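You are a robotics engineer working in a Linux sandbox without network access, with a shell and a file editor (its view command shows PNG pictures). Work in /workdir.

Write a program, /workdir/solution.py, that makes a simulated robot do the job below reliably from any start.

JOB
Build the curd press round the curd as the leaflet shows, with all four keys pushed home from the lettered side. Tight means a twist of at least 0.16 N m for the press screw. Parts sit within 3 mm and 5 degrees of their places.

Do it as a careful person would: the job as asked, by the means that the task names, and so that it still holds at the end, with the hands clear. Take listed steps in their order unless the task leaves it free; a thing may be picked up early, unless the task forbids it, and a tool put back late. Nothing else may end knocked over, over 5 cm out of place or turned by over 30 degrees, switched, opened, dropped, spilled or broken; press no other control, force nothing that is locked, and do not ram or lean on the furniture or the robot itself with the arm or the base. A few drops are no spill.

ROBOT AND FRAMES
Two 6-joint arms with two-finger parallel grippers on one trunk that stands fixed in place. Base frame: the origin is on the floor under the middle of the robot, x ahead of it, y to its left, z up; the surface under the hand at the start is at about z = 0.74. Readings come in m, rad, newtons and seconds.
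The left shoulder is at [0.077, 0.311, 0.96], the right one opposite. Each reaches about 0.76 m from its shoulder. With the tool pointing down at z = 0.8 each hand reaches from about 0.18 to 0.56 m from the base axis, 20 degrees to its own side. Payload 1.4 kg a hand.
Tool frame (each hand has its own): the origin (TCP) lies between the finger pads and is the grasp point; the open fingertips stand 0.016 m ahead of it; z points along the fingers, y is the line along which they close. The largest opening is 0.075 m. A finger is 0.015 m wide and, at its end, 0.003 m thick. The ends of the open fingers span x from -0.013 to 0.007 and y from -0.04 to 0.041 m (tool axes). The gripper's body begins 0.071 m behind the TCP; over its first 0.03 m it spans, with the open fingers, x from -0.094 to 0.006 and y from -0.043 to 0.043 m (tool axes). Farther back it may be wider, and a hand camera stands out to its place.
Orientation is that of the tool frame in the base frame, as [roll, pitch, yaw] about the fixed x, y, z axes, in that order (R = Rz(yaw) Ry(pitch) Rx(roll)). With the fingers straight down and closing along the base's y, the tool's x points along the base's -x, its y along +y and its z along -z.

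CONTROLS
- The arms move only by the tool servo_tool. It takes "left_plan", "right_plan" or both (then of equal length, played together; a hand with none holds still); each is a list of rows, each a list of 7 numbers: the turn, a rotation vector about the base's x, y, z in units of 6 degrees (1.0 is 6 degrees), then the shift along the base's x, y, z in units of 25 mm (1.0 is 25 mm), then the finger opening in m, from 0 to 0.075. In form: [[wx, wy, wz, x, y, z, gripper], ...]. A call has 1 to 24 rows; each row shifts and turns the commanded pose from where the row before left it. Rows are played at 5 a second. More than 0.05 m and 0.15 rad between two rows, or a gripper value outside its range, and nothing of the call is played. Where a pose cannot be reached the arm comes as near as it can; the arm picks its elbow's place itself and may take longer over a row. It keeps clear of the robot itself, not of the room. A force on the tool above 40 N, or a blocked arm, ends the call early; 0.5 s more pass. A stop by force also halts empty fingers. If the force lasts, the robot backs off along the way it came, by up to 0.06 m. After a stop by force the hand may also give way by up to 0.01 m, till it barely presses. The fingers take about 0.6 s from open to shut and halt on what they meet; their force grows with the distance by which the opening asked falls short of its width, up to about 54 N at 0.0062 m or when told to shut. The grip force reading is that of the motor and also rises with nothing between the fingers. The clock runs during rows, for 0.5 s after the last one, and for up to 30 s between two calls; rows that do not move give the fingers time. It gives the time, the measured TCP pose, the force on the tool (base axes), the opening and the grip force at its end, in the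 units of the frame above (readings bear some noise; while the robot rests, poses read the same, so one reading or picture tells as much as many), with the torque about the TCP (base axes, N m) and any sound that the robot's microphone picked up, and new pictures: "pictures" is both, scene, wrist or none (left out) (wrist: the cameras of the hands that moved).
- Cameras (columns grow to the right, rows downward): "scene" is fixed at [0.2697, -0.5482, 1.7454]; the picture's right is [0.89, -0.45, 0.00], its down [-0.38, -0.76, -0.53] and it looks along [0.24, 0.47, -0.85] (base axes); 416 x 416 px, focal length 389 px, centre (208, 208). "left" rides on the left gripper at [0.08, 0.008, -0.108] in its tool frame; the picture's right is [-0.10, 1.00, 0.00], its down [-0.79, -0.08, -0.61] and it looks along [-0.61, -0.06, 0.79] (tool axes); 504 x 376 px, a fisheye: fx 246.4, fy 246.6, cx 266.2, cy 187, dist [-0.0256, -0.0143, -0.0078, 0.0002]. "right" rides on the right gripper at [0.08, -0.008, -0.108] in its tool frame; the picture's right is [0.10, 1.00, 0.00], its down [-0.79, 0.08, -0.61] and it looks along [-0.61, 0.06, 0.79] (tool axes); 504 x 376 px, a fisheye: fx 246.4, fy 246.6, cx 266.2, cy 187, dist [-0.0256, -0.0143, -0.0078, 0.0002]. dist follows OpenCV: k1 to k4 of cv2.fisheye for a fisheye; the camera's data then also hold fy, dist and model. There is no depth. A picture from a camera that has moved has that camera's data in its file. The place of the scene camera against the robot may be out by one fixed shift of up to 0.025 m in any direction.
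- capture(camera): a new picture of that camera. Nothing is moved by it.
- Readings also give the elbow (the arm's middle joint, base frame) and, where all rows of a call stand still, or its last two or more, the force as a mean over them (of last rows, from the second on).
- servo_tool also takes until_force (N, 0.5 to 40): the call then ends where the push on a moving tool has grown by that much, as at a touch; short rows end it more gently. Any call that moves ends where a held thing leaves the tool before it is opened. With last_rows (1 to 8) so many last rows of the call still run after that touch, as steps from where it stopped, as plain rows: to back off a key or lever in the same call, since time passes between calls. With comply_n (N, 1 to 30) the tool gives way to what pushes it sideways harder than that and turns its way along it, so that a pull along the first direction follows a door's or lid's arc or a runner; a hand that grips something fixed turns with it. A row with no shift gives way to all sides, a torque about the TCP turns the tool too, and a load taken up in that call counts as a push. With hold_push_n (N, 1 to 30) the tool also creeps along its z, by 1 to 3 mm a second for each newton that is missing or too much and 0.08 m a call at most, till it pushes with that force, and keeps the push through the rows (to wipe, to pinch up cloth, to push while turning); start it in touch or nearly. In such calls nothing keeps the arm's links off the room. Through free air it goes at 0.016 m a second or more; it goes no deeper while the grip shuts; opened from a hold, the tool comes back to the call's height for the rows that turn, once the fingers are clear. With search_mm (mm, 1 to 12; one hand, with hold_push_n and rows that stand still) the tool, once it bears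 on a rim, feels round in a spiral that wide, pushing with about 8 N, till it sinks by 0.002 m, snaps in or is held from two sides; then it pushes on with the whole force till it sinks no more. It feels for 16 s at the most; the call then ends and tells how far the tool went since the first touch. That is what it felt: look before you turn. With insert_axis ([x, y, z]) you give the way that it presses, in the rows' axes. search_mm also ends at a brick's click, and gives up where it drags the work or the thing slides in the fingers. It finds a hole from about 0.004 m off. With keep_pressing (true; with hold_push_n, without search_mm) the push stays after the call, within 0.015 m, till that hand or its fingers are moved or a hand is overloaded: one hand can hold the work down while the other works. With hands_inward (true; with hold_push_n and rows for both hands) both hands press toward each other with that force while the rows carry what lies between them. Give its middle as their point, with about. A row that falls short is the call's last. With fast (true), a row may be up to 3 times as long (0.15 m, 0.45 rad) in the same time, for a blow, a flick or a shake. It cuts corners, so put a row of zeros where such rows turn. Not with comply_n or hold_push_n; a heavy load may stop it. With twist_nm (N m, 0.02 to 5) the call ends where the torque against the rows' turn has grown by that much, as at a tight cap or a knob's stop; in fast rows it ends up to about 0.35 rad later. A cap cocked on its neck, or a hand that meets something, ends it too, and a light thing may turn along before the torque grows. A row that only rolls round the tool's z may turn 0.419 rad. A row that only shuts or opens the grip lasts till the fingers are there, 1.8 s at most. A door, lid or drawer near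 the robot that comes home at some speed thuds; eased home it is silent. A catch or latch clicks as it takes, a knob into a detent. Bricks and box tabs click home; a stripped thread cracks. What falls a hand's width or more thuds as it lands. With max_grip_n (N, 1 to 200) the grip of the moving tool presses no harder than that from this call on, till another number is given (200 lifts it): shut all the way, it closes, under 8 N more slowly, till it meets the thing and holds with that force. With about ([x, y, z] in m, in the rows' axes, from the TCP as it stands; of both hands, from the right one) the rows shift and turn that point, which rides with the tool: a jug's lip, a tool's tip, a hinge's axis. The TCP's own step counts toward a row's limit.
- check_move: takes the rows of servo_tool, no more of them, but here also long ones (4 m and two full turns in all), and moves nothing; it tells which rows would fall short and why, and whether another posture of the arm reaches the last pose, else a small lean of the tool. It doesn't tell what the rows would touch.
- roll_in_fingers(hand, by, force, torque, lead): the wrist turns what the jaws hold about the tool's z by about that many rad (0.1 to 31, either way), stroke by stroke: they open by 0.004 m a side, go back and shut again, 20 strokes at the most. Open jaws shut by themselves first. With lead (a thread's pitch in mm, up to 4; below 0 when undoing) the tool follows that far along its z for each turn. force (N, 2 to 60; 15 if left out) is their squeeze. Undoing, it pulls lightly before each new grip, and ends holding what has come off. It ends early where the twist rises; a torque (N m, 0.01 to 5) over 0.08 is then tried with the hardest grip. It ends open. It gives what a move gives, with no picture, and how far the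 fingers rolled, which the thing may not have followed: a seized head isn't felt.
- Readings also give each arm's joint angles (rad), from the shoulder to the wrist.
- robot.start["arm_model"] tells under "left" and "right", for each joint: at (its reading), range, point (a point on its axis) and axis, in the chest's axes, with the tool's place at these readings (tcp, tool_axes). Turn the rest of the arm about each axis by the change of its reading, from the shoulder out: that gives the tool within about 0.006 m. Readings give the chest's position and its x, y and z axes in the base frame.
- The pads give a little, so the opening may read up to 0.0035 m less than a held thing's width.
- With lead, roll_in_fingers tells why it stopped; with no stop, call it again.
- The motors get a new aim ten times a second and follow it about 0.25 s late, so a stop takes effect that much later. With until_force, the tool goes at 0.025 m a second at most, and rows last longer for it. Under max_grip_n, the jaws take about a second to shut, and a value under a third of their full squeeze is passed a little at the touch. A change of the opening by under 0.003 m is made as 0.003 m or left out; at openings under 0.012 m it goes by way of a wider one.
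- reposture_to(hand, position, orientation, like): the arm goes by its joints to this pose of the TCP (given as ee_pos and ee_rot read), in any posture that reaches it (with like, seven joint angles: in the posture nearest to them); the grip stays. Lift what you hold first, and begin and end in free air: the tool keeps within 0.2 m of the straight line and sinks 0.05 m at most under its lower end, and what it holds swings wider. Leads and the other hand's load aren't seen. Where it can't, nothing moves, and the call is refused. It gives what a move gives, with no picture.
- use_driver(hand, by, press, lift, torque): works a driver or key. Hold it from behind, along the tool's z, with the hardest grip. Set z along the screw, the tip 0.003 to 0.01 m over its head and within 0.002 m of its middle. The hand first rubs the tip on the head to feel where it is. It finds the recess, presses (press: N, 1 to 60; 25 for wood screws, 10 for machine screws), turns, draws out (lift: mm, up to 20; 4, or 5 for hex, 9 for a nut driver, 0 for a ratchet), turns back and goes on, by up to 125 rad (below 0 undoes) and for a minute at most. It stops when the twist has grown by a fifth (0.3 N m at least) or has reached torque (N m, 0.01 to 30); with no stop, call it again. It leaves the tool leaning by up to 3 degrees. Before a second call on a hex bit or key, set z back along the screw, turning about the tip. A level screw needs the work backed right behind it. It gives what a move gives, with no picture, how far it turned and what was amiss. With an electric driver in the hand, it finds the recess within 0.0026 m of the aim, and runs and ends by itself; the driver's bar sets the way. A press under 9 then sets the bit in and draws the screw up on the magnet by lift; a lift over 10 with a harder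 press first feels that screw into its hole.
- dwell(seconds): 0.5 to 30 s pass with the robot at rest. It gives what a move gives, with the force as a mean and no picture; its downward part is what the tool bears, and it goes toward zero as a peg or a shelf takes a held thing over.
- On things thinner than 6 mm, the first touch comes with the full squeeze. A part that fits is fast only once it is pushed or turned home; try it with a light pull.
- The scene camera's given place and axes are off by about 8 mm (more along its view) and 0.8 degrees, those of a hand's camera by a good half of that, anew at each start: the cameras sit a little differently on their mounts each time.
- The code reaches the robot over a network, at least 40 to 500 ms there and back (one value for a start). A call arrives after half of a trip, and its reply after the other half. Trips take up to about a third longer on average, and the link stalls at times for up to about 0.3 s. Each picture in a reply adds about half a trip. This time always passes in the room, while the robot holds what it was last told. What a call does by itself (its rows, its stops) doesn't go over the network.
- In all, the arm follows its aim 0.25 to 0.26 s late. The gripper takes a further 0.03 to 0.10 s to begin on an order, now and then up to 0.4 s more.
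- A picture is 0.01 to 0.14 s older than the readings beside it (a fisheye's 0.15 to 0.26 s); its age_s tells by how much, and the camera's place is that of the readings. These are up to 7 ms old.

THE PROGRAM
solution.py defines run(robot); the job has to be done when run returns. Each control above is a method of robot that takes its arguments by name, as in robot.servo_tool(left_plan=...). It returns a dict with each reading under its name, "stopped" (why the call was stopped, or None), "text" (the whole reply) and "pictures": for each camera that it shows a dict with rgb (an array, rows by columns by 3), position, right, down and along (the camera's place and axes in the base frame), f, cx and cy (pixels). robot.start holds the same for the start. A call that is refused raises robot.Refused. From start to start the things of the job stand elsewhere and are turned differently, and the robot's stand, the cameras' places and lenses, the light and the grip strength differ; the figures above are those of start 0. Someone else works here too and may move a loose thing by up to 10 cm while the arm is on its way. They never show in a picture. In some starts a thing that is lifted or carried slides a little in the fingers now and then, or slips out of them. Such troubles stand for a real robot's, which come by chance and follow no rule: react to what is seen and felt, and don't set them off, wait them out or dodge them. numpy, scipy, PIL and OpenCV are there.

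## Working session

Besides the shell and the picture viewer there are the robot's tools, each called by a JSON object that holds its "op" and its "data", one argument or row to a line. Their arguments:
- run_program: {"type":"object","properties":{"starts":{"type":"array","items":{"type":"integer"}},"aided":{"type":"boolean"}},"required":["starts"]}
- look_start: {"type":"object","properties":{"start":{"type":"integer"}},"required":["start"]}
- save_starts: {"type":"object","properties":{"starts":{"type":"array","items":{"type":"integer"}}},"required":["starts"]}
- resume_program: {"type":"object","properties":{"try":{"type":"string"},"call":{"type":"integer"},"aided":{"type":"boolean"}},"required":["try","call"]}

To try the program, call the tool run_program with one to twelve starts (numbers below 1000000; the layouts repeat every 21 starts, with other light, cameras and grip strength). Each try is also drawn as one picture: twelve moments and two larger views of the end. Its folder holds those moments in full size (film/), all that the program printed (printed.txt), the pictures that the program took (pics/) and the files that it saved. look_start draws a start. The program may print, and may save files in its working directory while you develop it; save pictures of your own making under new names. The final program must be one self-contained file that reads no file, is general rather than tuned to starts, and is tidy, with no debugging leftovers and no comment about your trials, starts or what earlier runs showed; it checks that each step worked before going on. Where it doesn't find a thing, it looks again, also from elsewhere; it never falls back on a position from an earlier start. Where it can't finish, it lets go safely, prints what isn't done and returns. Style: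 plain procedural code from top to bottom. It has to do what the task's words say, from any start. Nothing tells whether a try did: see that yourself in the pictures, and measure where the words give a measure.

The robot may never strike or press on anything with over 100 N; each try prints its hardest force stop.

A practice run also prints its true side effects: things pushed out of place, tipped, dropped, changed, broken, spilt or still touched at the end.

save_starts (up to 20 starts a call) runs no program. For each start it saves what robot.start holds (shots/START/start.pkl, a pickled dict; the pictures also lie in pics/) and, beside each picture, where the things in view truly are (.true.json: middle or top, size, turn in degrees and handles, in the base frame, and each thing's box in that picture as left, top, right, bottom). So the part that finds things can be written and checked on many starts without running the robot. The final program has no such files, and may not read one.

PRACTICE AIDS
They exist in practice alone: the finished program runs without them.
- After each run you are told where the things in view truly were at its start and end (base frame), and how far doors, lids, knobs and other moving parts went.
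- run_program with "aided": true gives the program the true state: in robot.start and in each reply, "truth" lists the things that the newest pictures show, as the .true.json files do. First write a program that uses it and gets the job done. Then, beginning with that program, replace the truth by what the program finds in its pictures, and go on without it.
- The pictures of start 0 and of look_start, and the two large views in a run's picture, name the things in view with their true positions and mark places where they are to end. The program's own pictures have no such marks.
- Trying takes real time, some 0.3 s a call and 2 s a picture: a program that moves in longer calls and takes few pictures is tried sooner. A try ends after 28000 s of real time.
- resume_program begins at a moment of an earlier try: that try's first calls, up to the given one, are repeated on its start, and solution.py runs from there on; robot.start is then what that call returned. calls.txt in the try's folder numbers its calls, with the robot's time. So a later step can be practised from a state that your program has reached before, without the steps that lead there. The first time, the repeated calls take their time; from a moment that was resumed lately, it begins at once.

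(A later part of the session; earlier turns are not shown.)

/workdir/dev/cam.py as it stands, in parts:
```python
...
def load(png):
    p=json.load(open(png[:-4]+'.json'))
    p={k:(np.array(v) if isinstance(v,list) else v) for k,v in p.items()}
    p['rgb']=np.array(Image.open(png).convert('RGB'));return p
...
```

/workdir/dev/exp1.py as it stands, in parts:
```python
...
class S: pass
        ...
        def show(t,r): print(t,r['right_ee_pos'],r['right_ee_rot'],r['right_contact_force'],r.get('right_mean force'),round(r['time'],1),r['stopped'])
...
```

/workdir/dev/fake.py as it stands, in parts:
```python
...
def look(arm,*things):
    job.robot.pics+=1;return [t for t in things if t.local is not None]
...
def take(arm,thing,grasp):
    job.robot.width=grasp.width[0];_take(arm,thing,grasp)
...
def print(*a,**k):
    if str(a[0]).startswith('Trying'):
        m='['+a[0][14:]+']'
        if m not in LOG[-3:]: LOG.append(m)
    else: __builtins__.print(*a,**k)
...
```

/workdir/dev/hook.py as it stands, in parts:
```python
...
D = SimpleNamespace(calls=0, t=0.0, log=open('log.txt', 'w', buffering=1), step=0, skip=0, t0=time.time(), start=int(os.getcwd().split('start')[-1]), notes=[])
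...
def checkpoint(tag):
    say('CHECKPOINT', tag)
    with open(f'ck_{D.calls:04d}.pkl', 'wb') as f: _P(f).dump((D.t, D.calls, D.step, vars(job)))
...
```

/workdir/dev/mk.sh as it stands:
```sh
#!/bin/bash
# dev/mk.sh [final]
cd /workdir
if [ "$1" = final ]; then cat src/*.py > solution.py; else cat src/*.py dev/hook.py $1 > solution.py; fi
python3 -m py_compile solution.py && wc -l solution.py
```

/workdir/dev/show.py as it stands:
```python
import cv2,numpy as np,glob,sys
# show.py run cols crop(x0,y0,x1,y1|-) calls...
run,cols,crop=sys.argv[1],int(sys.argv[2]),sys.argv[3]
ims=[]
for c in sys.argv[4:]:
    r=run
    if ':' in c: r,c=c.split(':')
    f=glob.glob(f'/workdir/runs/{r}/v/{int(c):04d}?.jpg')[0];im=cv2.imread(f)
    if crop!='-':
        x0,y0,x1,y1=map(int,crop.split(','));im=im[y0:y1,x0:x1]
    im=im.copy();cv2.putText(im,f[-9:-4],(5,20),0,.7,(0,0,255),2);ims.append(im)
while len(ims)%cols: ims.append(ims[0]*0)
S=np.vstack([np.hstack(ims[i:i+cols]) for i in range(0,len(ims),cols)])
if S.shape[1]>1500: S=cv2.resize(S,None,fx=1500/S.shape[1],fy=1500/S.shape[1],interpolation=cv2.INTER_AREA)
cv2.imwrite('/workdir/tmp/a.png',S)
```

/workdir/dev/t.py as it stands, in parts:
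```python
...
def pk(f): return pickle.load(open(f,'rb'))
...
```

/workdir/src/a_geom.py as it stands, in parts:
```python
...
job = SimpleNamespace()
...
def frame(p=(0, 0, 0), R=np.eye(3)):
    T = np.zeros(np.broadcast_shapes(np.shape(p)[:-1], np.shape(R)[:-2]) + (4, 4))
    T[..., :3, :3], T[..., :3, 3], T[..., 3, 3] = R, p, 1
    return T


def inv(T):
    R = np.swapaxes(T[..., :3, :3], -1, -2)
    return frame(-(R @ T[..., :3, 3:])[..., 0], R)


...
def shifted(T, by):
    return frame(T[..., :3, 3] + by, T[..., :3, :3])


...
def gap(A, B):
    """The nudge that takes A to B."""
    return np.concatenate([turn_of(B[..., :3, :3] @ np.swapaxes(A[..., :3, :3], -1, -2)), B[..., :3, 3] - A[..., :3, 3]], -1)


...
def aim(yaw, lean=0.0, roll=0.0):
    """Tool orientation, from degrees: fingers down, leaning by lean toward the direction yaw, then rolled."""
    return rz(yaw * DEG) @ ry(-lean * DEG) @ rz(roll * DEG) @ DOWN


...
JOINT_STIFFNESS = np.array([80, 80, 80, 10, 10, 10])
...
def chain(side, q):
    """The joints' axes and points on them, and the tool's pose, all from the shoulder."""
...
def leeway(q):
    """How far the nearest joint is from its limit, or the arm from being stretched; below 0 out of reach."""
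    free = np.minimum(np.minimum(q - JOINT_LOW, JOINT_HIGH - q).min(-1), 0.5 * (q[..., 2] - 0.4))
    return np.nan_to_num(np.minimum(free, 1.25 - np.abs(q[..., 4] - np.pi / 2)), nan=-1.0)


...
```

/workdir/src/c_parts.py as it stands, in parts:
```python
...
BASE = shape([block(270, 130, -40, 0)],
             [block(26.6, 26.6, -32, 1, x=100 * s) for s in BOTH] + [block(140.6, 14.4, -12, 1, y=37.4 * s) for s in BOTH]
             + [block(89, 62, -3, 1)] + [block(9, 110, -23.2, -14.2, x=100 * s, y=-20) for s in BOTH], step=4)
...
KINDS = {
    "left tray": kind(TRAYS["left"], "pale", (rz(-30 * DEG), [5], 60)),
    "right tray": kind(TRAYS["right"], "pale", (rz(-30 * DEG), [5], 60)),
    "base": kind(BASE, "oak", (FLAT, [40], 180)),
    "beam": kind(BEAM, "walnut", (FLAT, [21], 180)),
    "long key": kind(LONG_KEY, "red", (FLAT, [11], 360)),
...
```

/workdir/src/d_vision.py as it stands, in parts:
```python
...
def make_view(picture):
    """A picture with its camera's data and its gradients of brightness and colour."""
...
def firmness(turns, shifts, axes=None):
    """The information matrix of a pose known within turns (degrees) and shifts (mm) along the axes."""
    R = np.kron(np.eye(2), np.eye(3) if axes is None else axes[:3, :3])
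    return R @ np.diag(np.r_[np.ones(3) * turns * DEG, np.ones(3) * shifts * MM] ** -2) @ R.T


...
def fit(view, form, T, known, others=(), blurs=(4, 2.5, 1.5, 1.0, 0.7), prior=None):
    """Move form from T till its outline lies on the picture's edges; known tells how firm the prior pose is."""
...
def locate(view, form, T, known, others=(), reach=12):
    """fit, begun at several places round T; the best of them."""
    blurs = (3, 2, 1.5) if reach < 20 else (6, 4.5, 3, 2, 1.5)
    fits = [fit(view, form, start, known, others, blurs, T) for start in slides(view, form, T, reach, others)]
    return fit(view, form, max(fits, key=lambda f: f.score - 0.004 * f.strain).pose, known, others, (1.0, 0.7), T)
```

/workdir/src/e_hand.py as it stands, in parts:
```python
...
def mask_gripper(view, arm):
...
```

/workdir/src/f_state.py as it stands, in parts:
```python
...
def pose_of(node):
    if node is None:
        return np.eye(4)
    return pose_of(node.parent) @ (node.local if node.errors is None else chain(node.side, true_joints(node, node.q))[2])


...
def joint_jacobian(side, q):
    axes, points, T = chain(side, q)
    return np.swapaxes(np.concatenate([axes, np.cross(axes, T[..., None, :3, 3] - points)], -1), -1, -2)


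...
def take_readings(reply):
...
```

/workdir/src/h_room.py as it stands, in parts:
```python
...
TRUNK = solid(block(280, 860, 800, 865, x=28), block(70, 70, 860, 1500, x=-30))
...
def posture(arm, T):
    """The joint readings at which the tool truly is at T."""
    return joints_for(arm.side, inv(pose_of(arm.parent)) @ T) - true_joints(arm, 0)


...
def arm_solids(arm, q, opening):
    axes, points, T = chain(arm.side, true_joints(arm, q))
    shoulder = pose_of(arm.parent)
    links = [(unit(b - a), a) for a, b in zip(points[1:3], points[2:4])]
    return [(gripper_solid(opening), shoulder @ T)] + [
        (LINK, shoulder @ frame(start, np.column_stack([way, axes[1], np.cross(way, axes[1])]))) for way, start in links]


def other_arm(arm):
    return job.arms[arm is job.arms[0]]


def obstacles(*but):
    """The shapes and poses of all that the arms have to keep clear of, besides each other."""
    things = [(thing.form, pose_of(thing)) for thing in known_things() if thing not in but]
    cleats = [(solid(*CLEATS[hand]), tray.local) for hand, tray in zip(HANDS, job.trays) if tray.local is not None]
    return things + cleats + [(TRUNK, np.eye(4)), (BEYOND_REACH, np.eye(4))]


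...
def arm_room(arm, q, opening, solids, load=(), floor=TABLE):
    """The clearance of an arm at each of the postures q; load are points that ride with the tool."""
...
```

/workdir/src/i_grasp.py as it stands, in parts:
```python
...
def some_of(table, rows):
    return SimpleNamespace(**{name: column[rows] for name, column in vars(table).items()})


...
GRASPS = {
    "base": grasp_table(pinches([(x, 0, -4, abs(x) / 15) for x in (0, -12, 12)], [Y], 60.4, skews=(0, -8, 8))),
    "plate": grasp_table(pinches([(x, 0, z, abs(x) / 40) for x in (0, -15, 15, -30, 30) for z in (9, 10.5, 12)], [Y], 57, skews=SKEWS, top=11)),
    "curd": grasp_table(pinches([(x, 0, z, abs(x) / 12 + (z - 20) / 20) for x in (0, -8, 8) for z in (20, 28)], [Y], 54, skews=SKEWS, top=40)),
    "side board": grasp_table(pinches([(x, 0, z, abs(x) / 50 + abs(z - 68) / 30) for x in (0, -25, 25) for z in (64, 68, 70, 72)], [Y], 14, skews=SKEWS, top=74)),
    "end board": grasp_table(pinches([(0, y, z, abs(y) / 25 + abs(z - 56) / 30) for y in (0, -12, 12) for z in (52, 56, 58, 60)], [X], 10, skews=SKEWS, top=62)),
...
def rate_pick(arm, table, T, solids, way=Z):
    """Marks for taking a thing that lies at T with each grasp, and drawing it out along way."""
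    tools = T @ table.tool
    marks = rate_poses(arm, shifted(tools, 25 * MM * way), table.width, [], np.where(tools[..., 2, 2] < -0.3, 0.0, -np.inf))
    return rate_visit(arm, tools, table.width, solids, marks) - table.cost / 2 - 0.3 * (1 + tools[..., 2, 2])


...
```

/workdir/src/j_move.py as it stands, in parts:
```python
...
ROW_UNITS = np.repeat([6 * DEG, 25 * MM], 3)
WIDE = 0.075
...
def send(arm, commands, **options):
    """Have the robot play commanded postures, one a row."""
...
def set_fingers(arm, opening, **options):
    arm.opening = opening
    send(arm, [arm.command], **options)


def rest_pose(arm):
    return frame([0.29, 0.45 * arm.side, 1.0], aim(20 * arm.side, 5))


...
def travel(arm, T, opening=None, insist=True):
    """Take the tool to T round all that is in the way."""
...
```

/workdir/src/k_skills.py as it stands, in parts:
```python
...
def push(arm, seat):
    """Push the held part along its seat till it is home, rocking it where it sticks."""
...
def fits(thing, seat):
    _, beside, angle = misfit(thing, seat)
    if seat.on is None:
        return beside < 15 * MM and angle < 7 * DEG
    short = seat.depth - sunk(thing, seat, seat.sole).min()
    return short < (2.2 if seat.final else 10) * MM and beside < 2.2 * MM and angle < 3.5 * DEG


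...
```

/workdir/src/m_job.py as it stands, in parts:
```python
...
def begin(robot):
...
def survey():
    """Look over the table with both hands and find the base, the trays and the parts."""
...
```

View /workdir/tmp/a.png

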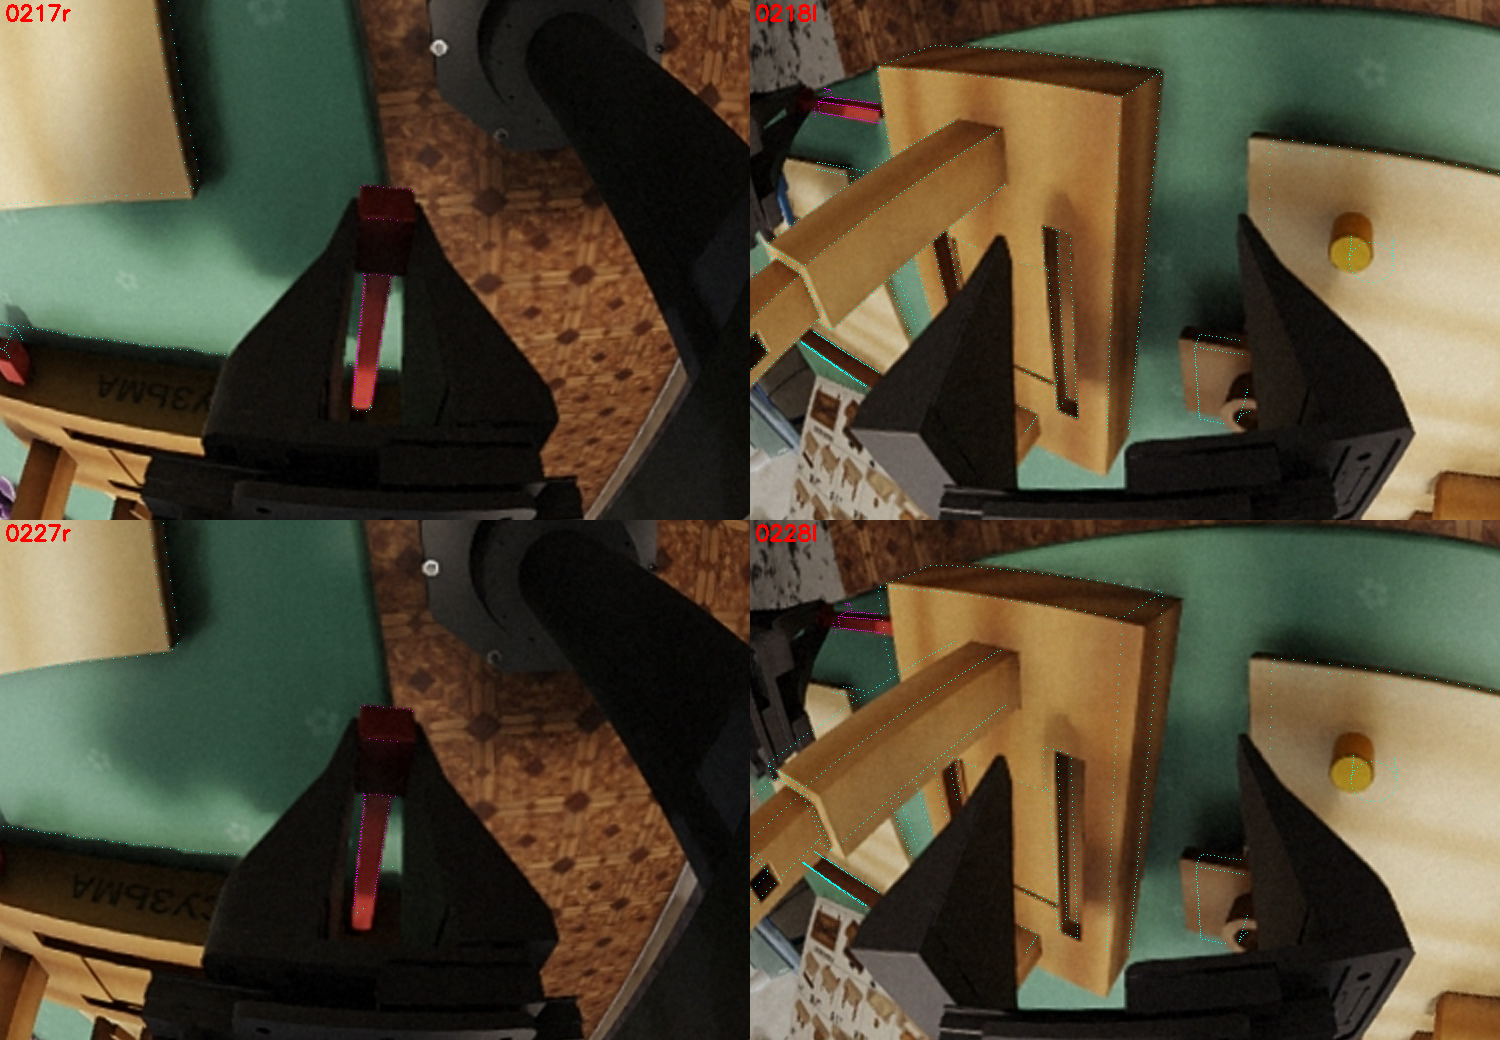

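```bash
cd /workdir && ls runs/014_start7/pics/*.png | xargs -n1 basename | tr '\n' ' '; sed -i 's/^import cv2,numpy as np,glob,sys/import cv2,numpy as np,glob,sys,os\nif os.path.exists("\/workdir\/tmp\/a.png"): os.remove("\/workdir\/tmp\/a.png")/; s/    im=im.copy();/    im=((im\/255.)**float(os.environ.get("G",1))*255).astype(np.uint8);z=float(os.environ.get("S",1));im=cv2.resize(im,None,fx=z,fy=z,interpolation=cv2.INTER_CUBIC);/' dev/show.py; G=.5 S=2 python3 dev/show.py 014_start7 3 400,230,650,500 150 157 161 014_start5:180 014_start5:189 014_start5:193
```

```text
000_left.png 000_right.png 000_scene.png 002_left.png 005_right.png 007_left.png 010_right.png 012_left.png 015_right.png 018_right.png 022_left.png 025_left.png 030_left.png 032_left.png 048_left.png 050_right.png 053_right.png 057_right.png 064_right.png 065_left.png 068_right.png 069_left.png 073_right.png 074_left.png 083_right.png 084_left.png 088_right.png 089_left.png 092_right.png 094_right.png 100_right.png 105_right.png 106_left.png 109_right.png 110_left.png 114_right.png 115_left.png 123_right.png 124_left.png 128_right.png 129_left.png 133_right.png 135_right.png 139_right.png 145_right.png 146_left.png 150_right.png 151_left.png 163_right.png 164_left.png 168_right.png 169_left.png 171_right.png 173_right.png 180_right.png 181_left.png 188_right.png 189_left.png 192_right.png 193_left.png 195_right.png 198_right.png 203_right.png Traceback (most recent call last):
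  File "/workdir/dev/show.py", line 9, in <module>
    f=glob.glob(f'/workdir/runs/{r}/v/{int(c):04d}?.jpg')[0];im=cv2.imread(f)
      ~~~~~~~~~~~~~~~~~~~~~~~~~~~~~~~~~~~~~~~~~~~~~~~~~~~^^^
IndexError: list index out of range
```

View /workdir/tmp/a.png

```text
The path /workdir/tmp/a.png does not exist. Please provide a valid path.
```

```bash
cd /workdir && ls runs/014_start5/v/*r.jpg | xargs -n1 basename | tr '\n' ' ' | cut -c150-420;  G=.5 S=2 python3 dev/show.py 014_start7 3 400,230,650,500 150 157 161 014_start5:181 014_start5:189 014_start5:193 || G=.5 S=2 python3 dev/show.py 014_start7 3 400,230,650,500 150 157 161 014_start5:189 014_start5:193
```

```text
 0077r.jpg 0082r.jpg 0086r.jpg 0089r.jpg 0097r.jpg 0101r.jpg 0105r.jpg 0107r.jpg 0111r.jpg 0114r.jpg 0118r.jpg 0122r.jpg 0127r.jpg 0132r.jpg 0137r.jpg 0140r.jpg 0145r.jpg 0150r.jpg 0155r.jpg 0160r.jpg 0168r.jpg 0172r.jpg 0175r.jpg 0177r.jpg 0181r.jpg 0189r.jpg 0193r.jpg 
```

View /workdir/tmp/a.png

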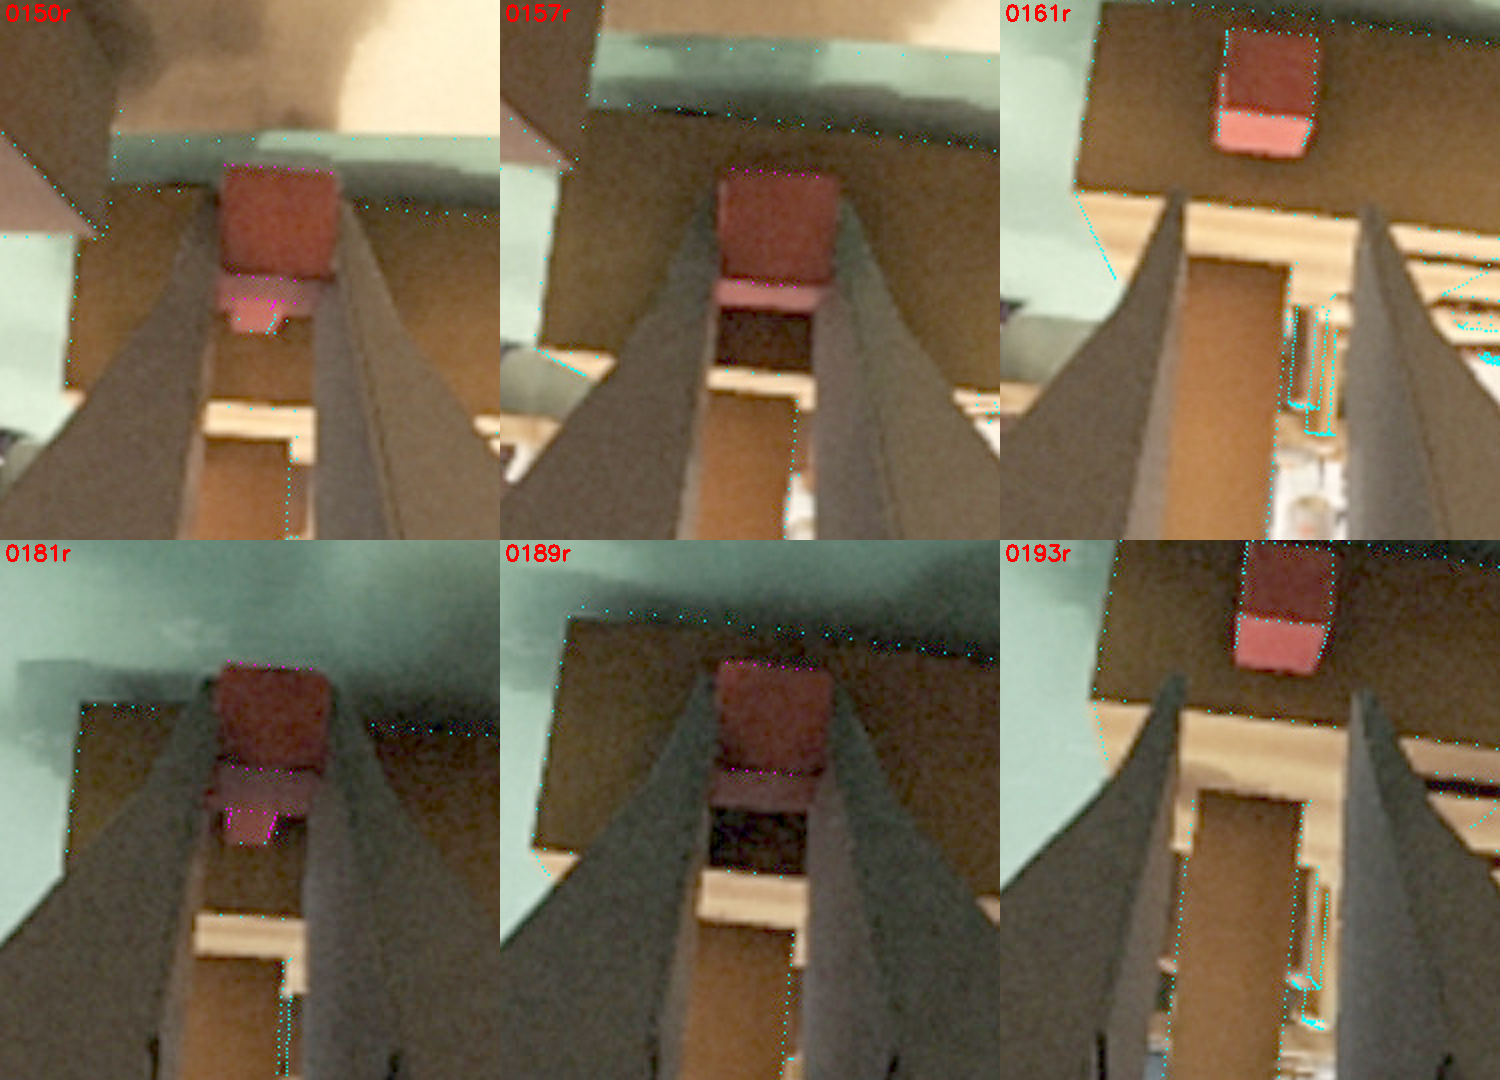

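```bash
cd /workdir && df -h /workdir | tail -1 && du -sh runs
cat > dev/exp5.py <<'E'
def run(robot):
    begin(robot); s=D.start; out=[]; rng=np.random.default_rng(s)
    def rec(tag,arm,pic=False,**more):
        r={k:v for k,v in D.last.items() if k not in('pictures','truth')}
        d=dict(tag=tag,cmd=arm.command,q=arm.q,r=r,**more)
        if pic:
            d['pic']=job.robot.capture(camera=arm.name)['pictures'][arm.name]
        out.append(d)
    if s==3:
        for arm in job.arms: travel(arm,rest_pose(arm),insist=False)
        for n in range(900):
            arm=job.arms[n%2];oth=other_arm(arm)
            for _ in range(3000):
                if n<600: T=frame(rng.uniform([.2,-.3,.76],[.42,.3,.98]),aim(rng.uniform(-180,180),rng.uniform(0,65),rng.uniform(-180,180)))
                else: T=frame(rng.uniform([.2,-.5,.76],[.5,.5,1.1]),aim(rng.uniform(-180,180),rng.uniform(0,65),rng.uniform(-180,180)))
                q=posture(arm,T)
                if leeway(q)<.02: continue
                a=arm_room(arm,q[None],WIDE,[(TRUNK,np.eye(4))],floor=0)[0];b=arm_room(arm,q[None],WIDE,arm_solids(oth,oth.q,WIDE),floor=0)[0]
                if n<600 and -.015<a<.0299 and b>.0299 or n>=600 and -.02<b<.0299 and a>.0299 or n%7==0 and min(a,b)>.0299: break
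            path=np.linspace(arm.command,q,7);C=chain(arm.side,path)[2]
            rows=[[*map(float,x/ROW_UNITS),.075] for x in gap(C[:-1],C[1:])]
            try: text=robot.check_move(**{arm.name+'_plan':rows})['text']
            except robot.Refused as e: text='REFUSED '+str(e)
            out.append(dict(side=arm.side,q=q,oq=oth.q,a=a,b=b,text=text))
        pickle.dump(out,open('exp.pkl','wb'));return
    survey();base=job.base;arm=job.arms[s%2];table=GRASPS['base']
    marks=rate_pick(arm,table,pose_of(base),obstacles(base)).max(0);grasp=some_of(table,[marks.argmax()])
    travel(other_arm(arm),rest_pose(other_arm(arm)),insist=False)
    travel(arm,shifted(pose_of(base)@grasp.tool[0],.06*Z));look(arm,base);checkpoint('free')
    home=arm.q
    for k in range(50):
        d=home+rng.uniform(-1,1,6)*[.03,.03,.03,.05,.05,.05]
        send(arm,[(arm.command+d)/2,d,d]);rec('free',arm,True)
    take(arm,base,grasp);checkpoint('clamp');q0=arm.q;c0=arm.command
    J=joint_jacobian(arm.side,q0);rec('zero',arm,True)
    for name,w in (('x',[0,0,0,3,0,0]),('y',[0,0,0,0,3,0]),('z',[0,0,0,0,0,-7]),('rz',[0,0,.25,0,0,0])):
        for f in (.33,.67,1,.67,.33,0,-.33,-.67,-1,-.67,-.33,0,.33):
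            d=q0+f*(J.T@np.array(w))/JOINT_STIFFNESS
            send(arm,[(arm.command+d)/2,d,d]);rec(name,arm,abs(f)==1,f=f)
    send(arm,[c0,c0]);set_fingers(arm,WIDE)
    pickle.dump(out,open('exp.pkl','wb'))
E
dev/mk.sh dev/exp5.py
```

```text
/dev/vda        252G  3.1G   79G   4% /
1.2G	runs
2228 solution.py
```

{"op": "run_program", "data": {
  "starts": [0,3,7,8]
}}

```text
start 0: the program ran to its end; ended at 242 s after 184 calls; force stops 0; side effects: none; picture: runs/015_start0/film.png
truly, at the start (base frame, m): press base middle [0.459, -0.004, 0.762], turned -20.0 degrees; drain plate middle [0.423, 0.424, 0.755], turned -87.0 degrees; curd block middle [0.325, 0.465, 0.77], turned 42.0 degrees; grooved board middle [0.546, 0.411, 0.787], turned -87.0 degrees; end board middle [0.554, 0.256, 0.781], turned -87.0 degrees; press upright middle [0.484, -0.261, 0.763], turned 99.0 degrees; grooved board middle [0.491, 0.408, 0.787], turned -87.0 degrees; end board middle [0.5, 0.253, 0.781], turned -87.0 degrees; press upright middle [0.433, -0.254, 0.763], turned 99.0 degrees; long key middle [0.368, -0.167, 0.758], turned -97.0 degrees; long key middle [0.362, -0.217, 0.758], turned -97.0 degrees; short key middle [0.333, -0.263, 0.758], turned -97.0 degrees; short key middle [0.327, -0.313, 0.758], turned -97.0 degrees; press follower middle [0.406, 0.301, 0.765], turned -87.0 degrees; thrust pad middle [0.352, 0.25, 0.759], turned -32.0 degrees; press beam middle [0.552, -0.352, 0.761], turned 68.0 degrees
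truly, at the end (base frame, m): press base middle [0.459, -0.004, 0.762], turned -20.0 degrees; curd block middle [0.325, 0.465, 0.77], turned 42.0 degrees; grooved board middle [0.546, 0.411, 0.787], turned -87.0 degrees; end board middle [0.554, 0.256, 0.781], turned -87.0 degrees; press upright middle [0.484, -0.261, 0.763], turned 99.0 degrees; grooved board middle [0.491, 0.408, 0.787], turned -87.0 degrees; end board middle [0.5, 0.253, 0.781], turned -87.0 degrees; press upright middle [0.433, -0.254, 0.763], turned 99.0 degrees; long key middle [0.368, -0.167, 0.758], turned -97.0 degrees; long key middle [0.362, -0.217, 0.758], turned -97.0 degrees; short key middle [0.333, -0.263, 0.758], turned -97.0 degrees; short key middle [0.327, -0.313, 0.758], turned -97.0 degrees; press follower middle [0.406, 0.301, 0.765], turned -87.0 degrees; thrust pad middle [0.352, 0.25, 0.759], turned -32.0 degrees; press beam middle [0.552, -0.352, 0.761], turned 68.0 degrees; press screw middle [0.42, -0.415, 0.762], turned 20.0 degrees

start 3: the program crashed; ended at 199 s after 603 calls; force stops 0; side effects: none; picture: runs/015_start3/film.png
truly, at the start (base frame, m): press base middle [0.533, 0.044, 0.762], turned 18.0 degrees; drain plate middle [0.468, 0.42, 0.755], turned -90.0 degrees; curd block middle [0.328, 0.397, 0.767], turned -85.0 degrees; grooved board middle [0.59, 0.4, 0.787], turned -90.0 degrees; end board middle [0.59, 0.245, 0.781], turned -90.0 degrees; press upright middle [0.551, -0.288, 0.763], turned 90.0 degrees; grooved board middle [0.535, 0.4, 0.787], turned -90.0 degrees; end board middle [0.535, 0.245, 0.781], turned -90.0 degrees; press upright middle [0.5, -0.282, 0.763], turned 90.0 degrees; long key middle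 [0.435, -0.194, 0.758], turned -97.0 degrees; long key middle [0.429, -0.243, 0.758], turned -97.0 degrees; short key middle [0.4, -0.29, 0.758], turned -97.0 degrees; short key middle [0.394, -0.34, 0.758], turned -97.0 degrees; press follower middle [0.451, 0.193, 0.765], turned 180.0 degrees; thrust pad middle [0.65, 0.291, 0.749], turned -91.0 degrees; press beam middle [0.603, -0.331, 0.761], turned -97.0 degrees
truly, at the end (base frame, m): press base middle [0.533, 0.044, 0.762], turned 18.0 degrees; drain plate middle [0.468, 0.42, 0.755], turned -90.0 degrees; curd block middle [0.328, 0.397, 0.767], turned -85.0 degrees; grooved board middle [0.59, 0.4, 0.787], turned -90.0 degrees; end board middle [0.59, 0.245, 0.781], turned -90.0 degrees; press upright middle [0.551, -0.288, 0.763], turned 90.0 degrees; grooved board middle [0.535, 0.4, 0.787], turned -90.0 degrees; end board middle [0.535, 0.245, 0.781], turned -90.0 degrees; press upright middle [0.5, -0.282, 0.763], turned 90.0 degrees; long key middle [0.435, -0.194, 0.758], turned -97.0 degrees; long key middle [0.429, -0.243, 0.758], turned -97.0 degrees; short key middle [0.4, -0.29, 0.758], turned -97.0 degrees; short key middle [0.394, -0.34, 0.758], turned -97.0 degrees; press follower middle [0.451, 0.193, 0.765], turned 180.0 degrees; thrust pad middle [0.65, 0.291, 0.749], turned -91.0 degrees; press beam middle [0.603, -0.331, 0.761], turned -97.0 degrees
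  r = _umath_linalg.det(a, signature=signature)
Traceback (most recent call last):
  File "solution.py", line 2208, in run
    rows=[[*map(float,x/ROW_UNITS),.075] for x in gap(C[:-1],C[1:])]
                                                  ~~~^^^^^^^^^^^^^^
  File "solution.py", line 93, in gap
    return np.concatenate([turn_of(B[..., :3, :3] @ np.swapaxes(A[..., :3, :3], -1, -2)), B[..., :3, 3] - A[..., :3, 3]], -1)
                           ~~~~~~~^^^^^^^^^^^^^^^^^^^^^^^^^^^^^^^^^^^^^^^^^^^^^^^^^^^^^^
  File "solution.py", line 63, in turn_of
    return Rotation.from_matrix(R).as_rotvec()
           ~~~~~~~~~~~~~~~~~~~~^^^
  File "scipy/spatial/transform/_rotation.pyx", line 1159, in scipy.spatial.transform._rotation.Rotation.from_matrix
numpy.linalg.LinAlgError: SVD did not converge

start 7: the program ran to its end; ended at 195 s after 186 calls; force stops 0; side effects: cp base is still touched; picture: runs/015_start7/film.png
truly, at the start (base frame, m): press base middle [0.428, 0.044, 0.762], turned 32.0 degrees; drain plate middle [0.407, 0.459, 0.755], turned 25.0 degrees; curd block middle [0.303, 0.488, 0.77], turned 70.0 degrees; grooved board middle [0.542, 0.41, 0.787], turned -92.0 degrees; end board middle [0.536, 0.255, 0.781], turned -92.0 degrees; press upright middle [0.47, -0.233, 0.763], turned 101.0 degrees; grooved board middle [0.487, 0.412, 0.787], turned -92.0 degrees; end board middle [0.481, 0.257, 0.781], turned -92.0 degrees; press upright middle [0.418, -0.231, 0.763], turned 101.0 degrees; long key middle [0.347, -0.149, 0.758], turned -92.0 degrees; long key middle [0.345, -0.199, 0.758], turned -92.0 degrees; short key middle [0.319, -0.248, 0.758], turned -92.0 degrees; short key middle [0.317, -0.298, 0.758], turned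 -92.0 degrees; press follower middle [0.409, 0.263, 0.765], turned 164.0 degrees; thrust pad middle [0.582, 0.304, 0.749], turned 137.0 degrees; press beam middle [0.526, -0.272, 0.761], turned -92.0 degrees
truly, at the end (base frame, m): press base middle [0.428, 0.044, 0.762], turned 32.0 degrees; drain plate middle [0.407, 0.459, 0.755], turned 25.0 degrees; curd block middle [0.303, 0.488, 0.77], turned 70.0 degrees; grooved board middle [0.542, 0.41, 0.787], turned -92.0 degrees; end board middle [0.536, 0.255, 0.781], turned -92.0 degrees; press upright middle [0.47, -0.233, 0.763], turned 101.0 degrees; grooved board middle [0.487, 0.412, 0.787], turned -92.0 degrees; end board middle [0.481, 0.257, 0.781], turned -92.0 degrees; press upright middle [0.418, -0.231, 0.763], turned 101.0 degrees; long key middle [0.347, -0.149, 0.758], turned -92.0 degrees; long key middle [0.345, -0.199, 0.758], turned -92.0 degrees; short key middle [0.319, -0.248, 0.758], turned -92.0 degrees; short key middle [0.317, -0.298, 0.758], turned -92.0 degrees; press follower middle [0.409, 0.263, 0.765], turned 164.0 degrees; thrust pad middle [0.582, 0.304, 0.749], turned 137.0 degrees; press beam middle [0.526, -0.272, 0.761], turned -92.0 degrees

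start 8: the program ran to its end; ended at 244 s after 185 calls; force stops 0; side effects: none; picture: runs/015_start8/film.png
truly, at the start (base frame, m): press base middle [0.451, -0.022, 0.762], turned -91.0 degrees; drain plate middle [0.416, 0.372, 0.755], turned -87.0 degrees; curd block middle [0.297, 0.418, 0.77], turned -75.0 degrees; grooved board middle [0.539, 0.359, 0.787], turned -87.0 degrees; end board middle [0.547, 0.204, 0.781], turned -87.0 degrees; press upright middle [0.504, -0.299, 0.763], turned 100.0 degrees; grooved board middle [0.484, 0.356, 0.787], turned -87.0 degrees; end board middle [0.492, 0.201, 0.781], turned -87.0 degrees; press upright middle [0.452, -0.3, 0.763], turned 100.0 degrees; long key middle [0.375, -0.223, 0.758], turned -89.0 degrees; long key middle [0.376, -0.273, 0.758], turned -89.0 degrees; short key middle [0.354, -0.324, 0.758], turned -89.0 degrees; short key middle [0.356, -0.374, 0.758], turned -89.0 degrees; press follower middle [0.423, 0.247, 0.765], turned -87.0 degrees; thrust pad middle [0.368, 0.202, 0.759], turned -3.0 degrees; press beam middle [0.562, -0.333, 0.761], turned -89.0 degrees
truly, at the end (base frame, m): press base middle [0.451, -0.022, 0.762], turned -91.0 degrees; drain plate middle [0.416, 0.372, 0.755], turned -87.0 degrees; grooved board middle [0.539, 0.359, 0.787], turned -87.0 degrees; end board middle [0.547, 0.204, 0.781], turned -87.0 degrees; press upright middle [0.504, -0.299, 0.763], turned 100.0 degrees; grooved board middle [0.484, 0.356, 0.787], turned -87.0 degrees; end board middle [0.492, 0.201, 0.781], turned -87.0 degrees; press upright middle [0.452, -0.3, 0.763], turned 100.0 degrees; long key middle [0.375, -0.223, 0.758], turned -89.0 degrees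; long key middle [0.376, -0.273, 0.758], turned -89.0 degrees; short key middle [0.354, -0.324, 0.758], turned -89.0 degrees; short key middle [0.356, -0.374, 0.758], turned -89.0 degrees; press follower middle [0.423, 0.247, 0.765], turned -87.0 degrees; thrust pad middle [0.368, 0.202, 0.759], turned -3.0 degrees; press beam middle [0.562, -0.333, 0.761], turned -89.0 degrees; press screw middle [0.343, -0.481, 0.762], turned 135.0 degrees
```

```bash
cd /workdir && cat > dev/ck.py <<'E'
exec(open('/workdir/dev/t.py').read())
import types
_m = types.ModuleType('solmod'); _m.Node = Node; sys.modules['solmod'] = _m
_STATIC = {**{('kind', n): k for n, k in KINDS.items()}, **{('form', n): k.form for n, k in KINDS.items()}}
class _U(pickle.Unpickler):
    def persistent_load(self, k): return _STATIC.get(tuple(k))
def load_state(f):
    c=_U(open(f,'rb')).load();vars(job).clear();vars(job).update(c[3]);job.covariance=job.covariance.astype(float);return c
E
cat > dev/x10.py <<'E'
exec(open('/workdir/dev/ck.py').read())
for s in (0,7,8):
    d=f'/workdir/runs/015_start{s}/';load_state(sorted(glob.glob(d+'ck_*'))[0]);E=pk(d+'exp.pkl');arm=job.arms[s%2];B=pose_of(job.base);res=[]
    for e in E:
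        o=dict(tag=e['tag'],q=e['q'],cmd=e['cmd'],f=e.get('f'),F=np.array(e['r'][arm.name+'_contact_force']),M=np.array(e['r'][arm.name+'_ft_torque']),ja=np.delete(e['r'][arm.name+'_joint angles'],2))
        if 'pic' in e:
            take_readings(e['r']);v=make_view(e['pic']);mask_gripper(v,arm);v.pose=pose_of(arm.camera)
            f=locate(v,BASE,B,firmness(3,8),reach=12);f=fit(v,BASE,f.pose,firmness(10,30),blurs=(1,.7,.7))
            o['cam']=B@inv(f.pose)@v.pose;o['tool']=o['cam']@inv(arm.camera.local);o['qt']=posture(arm,o['tool']);o['score']=f.score
        res.append(o)
    pickle.dump(res,open(f'/workdir/tmp/flex{s}.pkl','wb'))
    print('start',s,'home',res[0]['q'])
    for o in res[:14]: print(np.round((o['qt']-o['q'])*1e3,1),'lag',np.round((o['cmd']-o['q'])*1e3,1),round(o['score'],2))
E
python3 dev/x10.py
```

```text
start 0 home [0.655 0.912 0.946 0.934 1.636 0.351]
[-1.4 -4.9 12.5 -8.9 -2.9  0.9] lag [  3.   -8.7   5.7 -10.4  -1.3   3. ] 0.84
[-1.6 -0.5 -1.7  0.8 -4.5  1. ] lag [-0.8  6.1 -4.   7.5 -2.9  1. ] 0.79
[-1.  -1.3  5.4 -4.8 -2.1  1.9] lag [  3.1 -15.8   7.7 -10.    0.5   3. ] 0.84
[ 4.1 -5.1 11.  -7.4 -0.6  0.6] lag [ -4.6  -5.3  18.6 -13.  -11.5   0.8] 0.83
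[ 1.3  0.1 -0.3 -1.5 -3.3  2.4] lag [ 2.6 -5.3 -3.9  7.8 -6.7  2.7] 0.81
[ 3.1  0.7  2.2 -1.8  2.9  2.3] lag [  4.1   4.  -14.2   5.6  -5.6  -1.5] 0.83
[ 4.1  0.8 -2.1  0.7 -3.3  2. ] lag [-3.9  5.3  5.9 -4.4 -3.8 -0.6] 0.81
[ 1.1  0.2  3.8 -2.7  1.2  0.6] lag [  0.1  -7.3   2.7  -1.2 -10.4   2.3] 0.83
[ 7.   0.5 -2.8  2.8  1.3  2.5] lag [ -0.6   1.8  15.6 -10.4   4.6  -0.5] 0.79
[ 0.8 -0.2  2.6 -2.6  3.6  3.3] lag [  5.6 -14.2   9.6  -5.3  -6.7   2.5] 0.8
[-0.2 -2.8  5.9 -3.5  0.3  0.8] lag [ 3.2 -6.1  9.5 -8.8 -5.9  1.2] 0.82
[ 5.2 -1.8  4.5 -3.4 -1.8  0.6] lag [-2.7  3.7  6.4 -2.3  0.5  6.6] 0.82
[-0.8 -0.2  0.5 -0.6 -1.3  1.5] lag [ 3.9  2.   8.7 -2.7 -1.5  5.7] 0.81
[-2.  -1.2  4.  -3.2 -3.2 -0.1] lag [  2.2 -13.   13.3  -3.  -10.   -3.2] 0.85
start 7 home [0.769 1.    0.899 1.043 1.603 0.187]
[-1.2  0.3  1.  -0.8  0.2 -1.2] lag [ 2.3  4.2 -2.4  0.3 -5.3  1.6] 0.79
[ 6.1 -0.9  2.6 -2.5  5.   0.7] lag [-2.1 -1.  -1.6  2.7 -3.3 -0.9] 0.79
[ 0.1  0.4  1.5 -0.8 -0.1 -0.2] lag [ 1.1 -7.8 -0.2 -0.2 -1.2  2. ] 0.82
[ 0.3  1.3 -2.   1.4  1.3  0.7] lag [  0.7  19.4 -12.1   6.   -8.1  -1.4] 0.81
[ 5.  -0.1  2.2 -2.2  1.7 -0.6] lag [-2.5 -2.7 -9.3  7.2 -0.3  6.3] 0.82
[-0.7 -2.7  7.4 -4.9 -2.5 -0.3] lag [ 2.1 -8.3 -4.  -2.2  0.9 -3.4] 0.81
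[ 4.9 -1.1  3.2 -2.   4.2 -0.2] lag [ -1.7  -2.8 -10.2   5.5  -8.3   4.6] 0.79
[-0.7  0.4 -0.7 -0.3  1.6  0.6] lag [ 1.5  7.6 -1.6  4.1 -6.6 -2.2] 0.8
[ 0.4 -2.8  6.6 -5.4  2.5  2.1] lag [ 2.5 -3.1  9.  -7.2 -1.   1.7] 0.8
[ 5.2 -0.4  2.1  0.7 -2.1 -1.8] lag [-1.9 -7.7  6.9 -4.7  0.6  2.9] 0.82
[-0.1 -3.2  6.6 -5.2  3.   1.5] lag [ 2.2  5.9  3.7 -4.  -5.4 -1.1] 0.8
[ 5.5  2.1 -2.4  1.   1.  -0.6] lag [ -3.1 -13.5   7.3  -3.4   6.    2.6] 0.81
[-0.3 -1.6  1.8 -2.6  1.6 -0.8] lag [ 0.4  4.4  0.9  1.6 -0.8  1.4] 0.79
[ 5.3 -0.9  3.1 -3.6  1.7  1. ] lag [-3.5 -6.7 -5.5  4.3 -5.4 -4.6] 0.8
start 8 home [ 0.694  1.03   0.799  1.176  1.432 -0.879]
[  2.9   9.4 -19.5  13.6  -5.9  -0.4] lag [-2.  11.6 -7.8 10.2  8.6  3.3] 0.8
[ -1.8  12.2 -21.1  15.8  -6.6  -3.6] lag [ 1.9 -9.1 -5.9 -3.8 -4.3 -0.7] 0.78
[ -0.6   6.3 -12.4   9.8  -6.4  -3. ] lag [-1.1 -4.6 -0.1 -1.3 -1.9  3.6] 0.81
[ -2.2   5.5 -11.4   9.   -5.4  -2.2] lag [ 4.6 14.4 -6.6  2.2  5.7 -3.3] 0.8
[  2.3   7.4 -12.1   9.2  -6.1  -2. ] lag [-1.4 -8.3  2.   1.4  7.4  4.6] 0.82
[ -4.1   8.  -12.8  10.7  -7.3  -2.2] lag [ 1.7 -1.8 -4.9  4.  -5.8  2.1] 0.8
[  1.7   4.7 -10.    8.6  -6.9  -3.1] lag [-3.3 10.1 -2.   1.9  5.1  1.4] 0.81
[ -3.7   9.7 -17.1  12.2  -5.9  -1.8] lag [  6.2 -15.9   9.   -3.2  -1.1   0.6] 0.81
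[ 2.2 -1.1  4.  -1.6 -4.8 -1.1] lag [-0.9 -3.7 -0.   0.4 -5.7  6. ] 0.81
[  1.9   6.1 -12.6   9.7  -5.2   0.1] lag [-0.1  6.  -3.4  2.9 -1.4 -1.4] 0.81
[ -1.2   6.9 -14.4  10.1  -6.9  -2.8] lag [-0.2 -9.3 -3.8 -1.9  1.6 -0.6] 0.81
[-3.2  5.4 -8.2  5.6 -8.4 -3.5] lag [  2.6   7.2 -15.   14.4   6.6   5.4] 0.83
[  0.5   9.1 -17.   12.6  -8.2  -1.2] lag [ -1.5  -4.4  13.8 -12.   -4.   -3. ] 0.83
[ 3.6  4.8 -2.8  5.8 -1.9 -1.5] lag [ 1.2 10.8 -4.6  5.9 -1.9  4.4] 0.8
```

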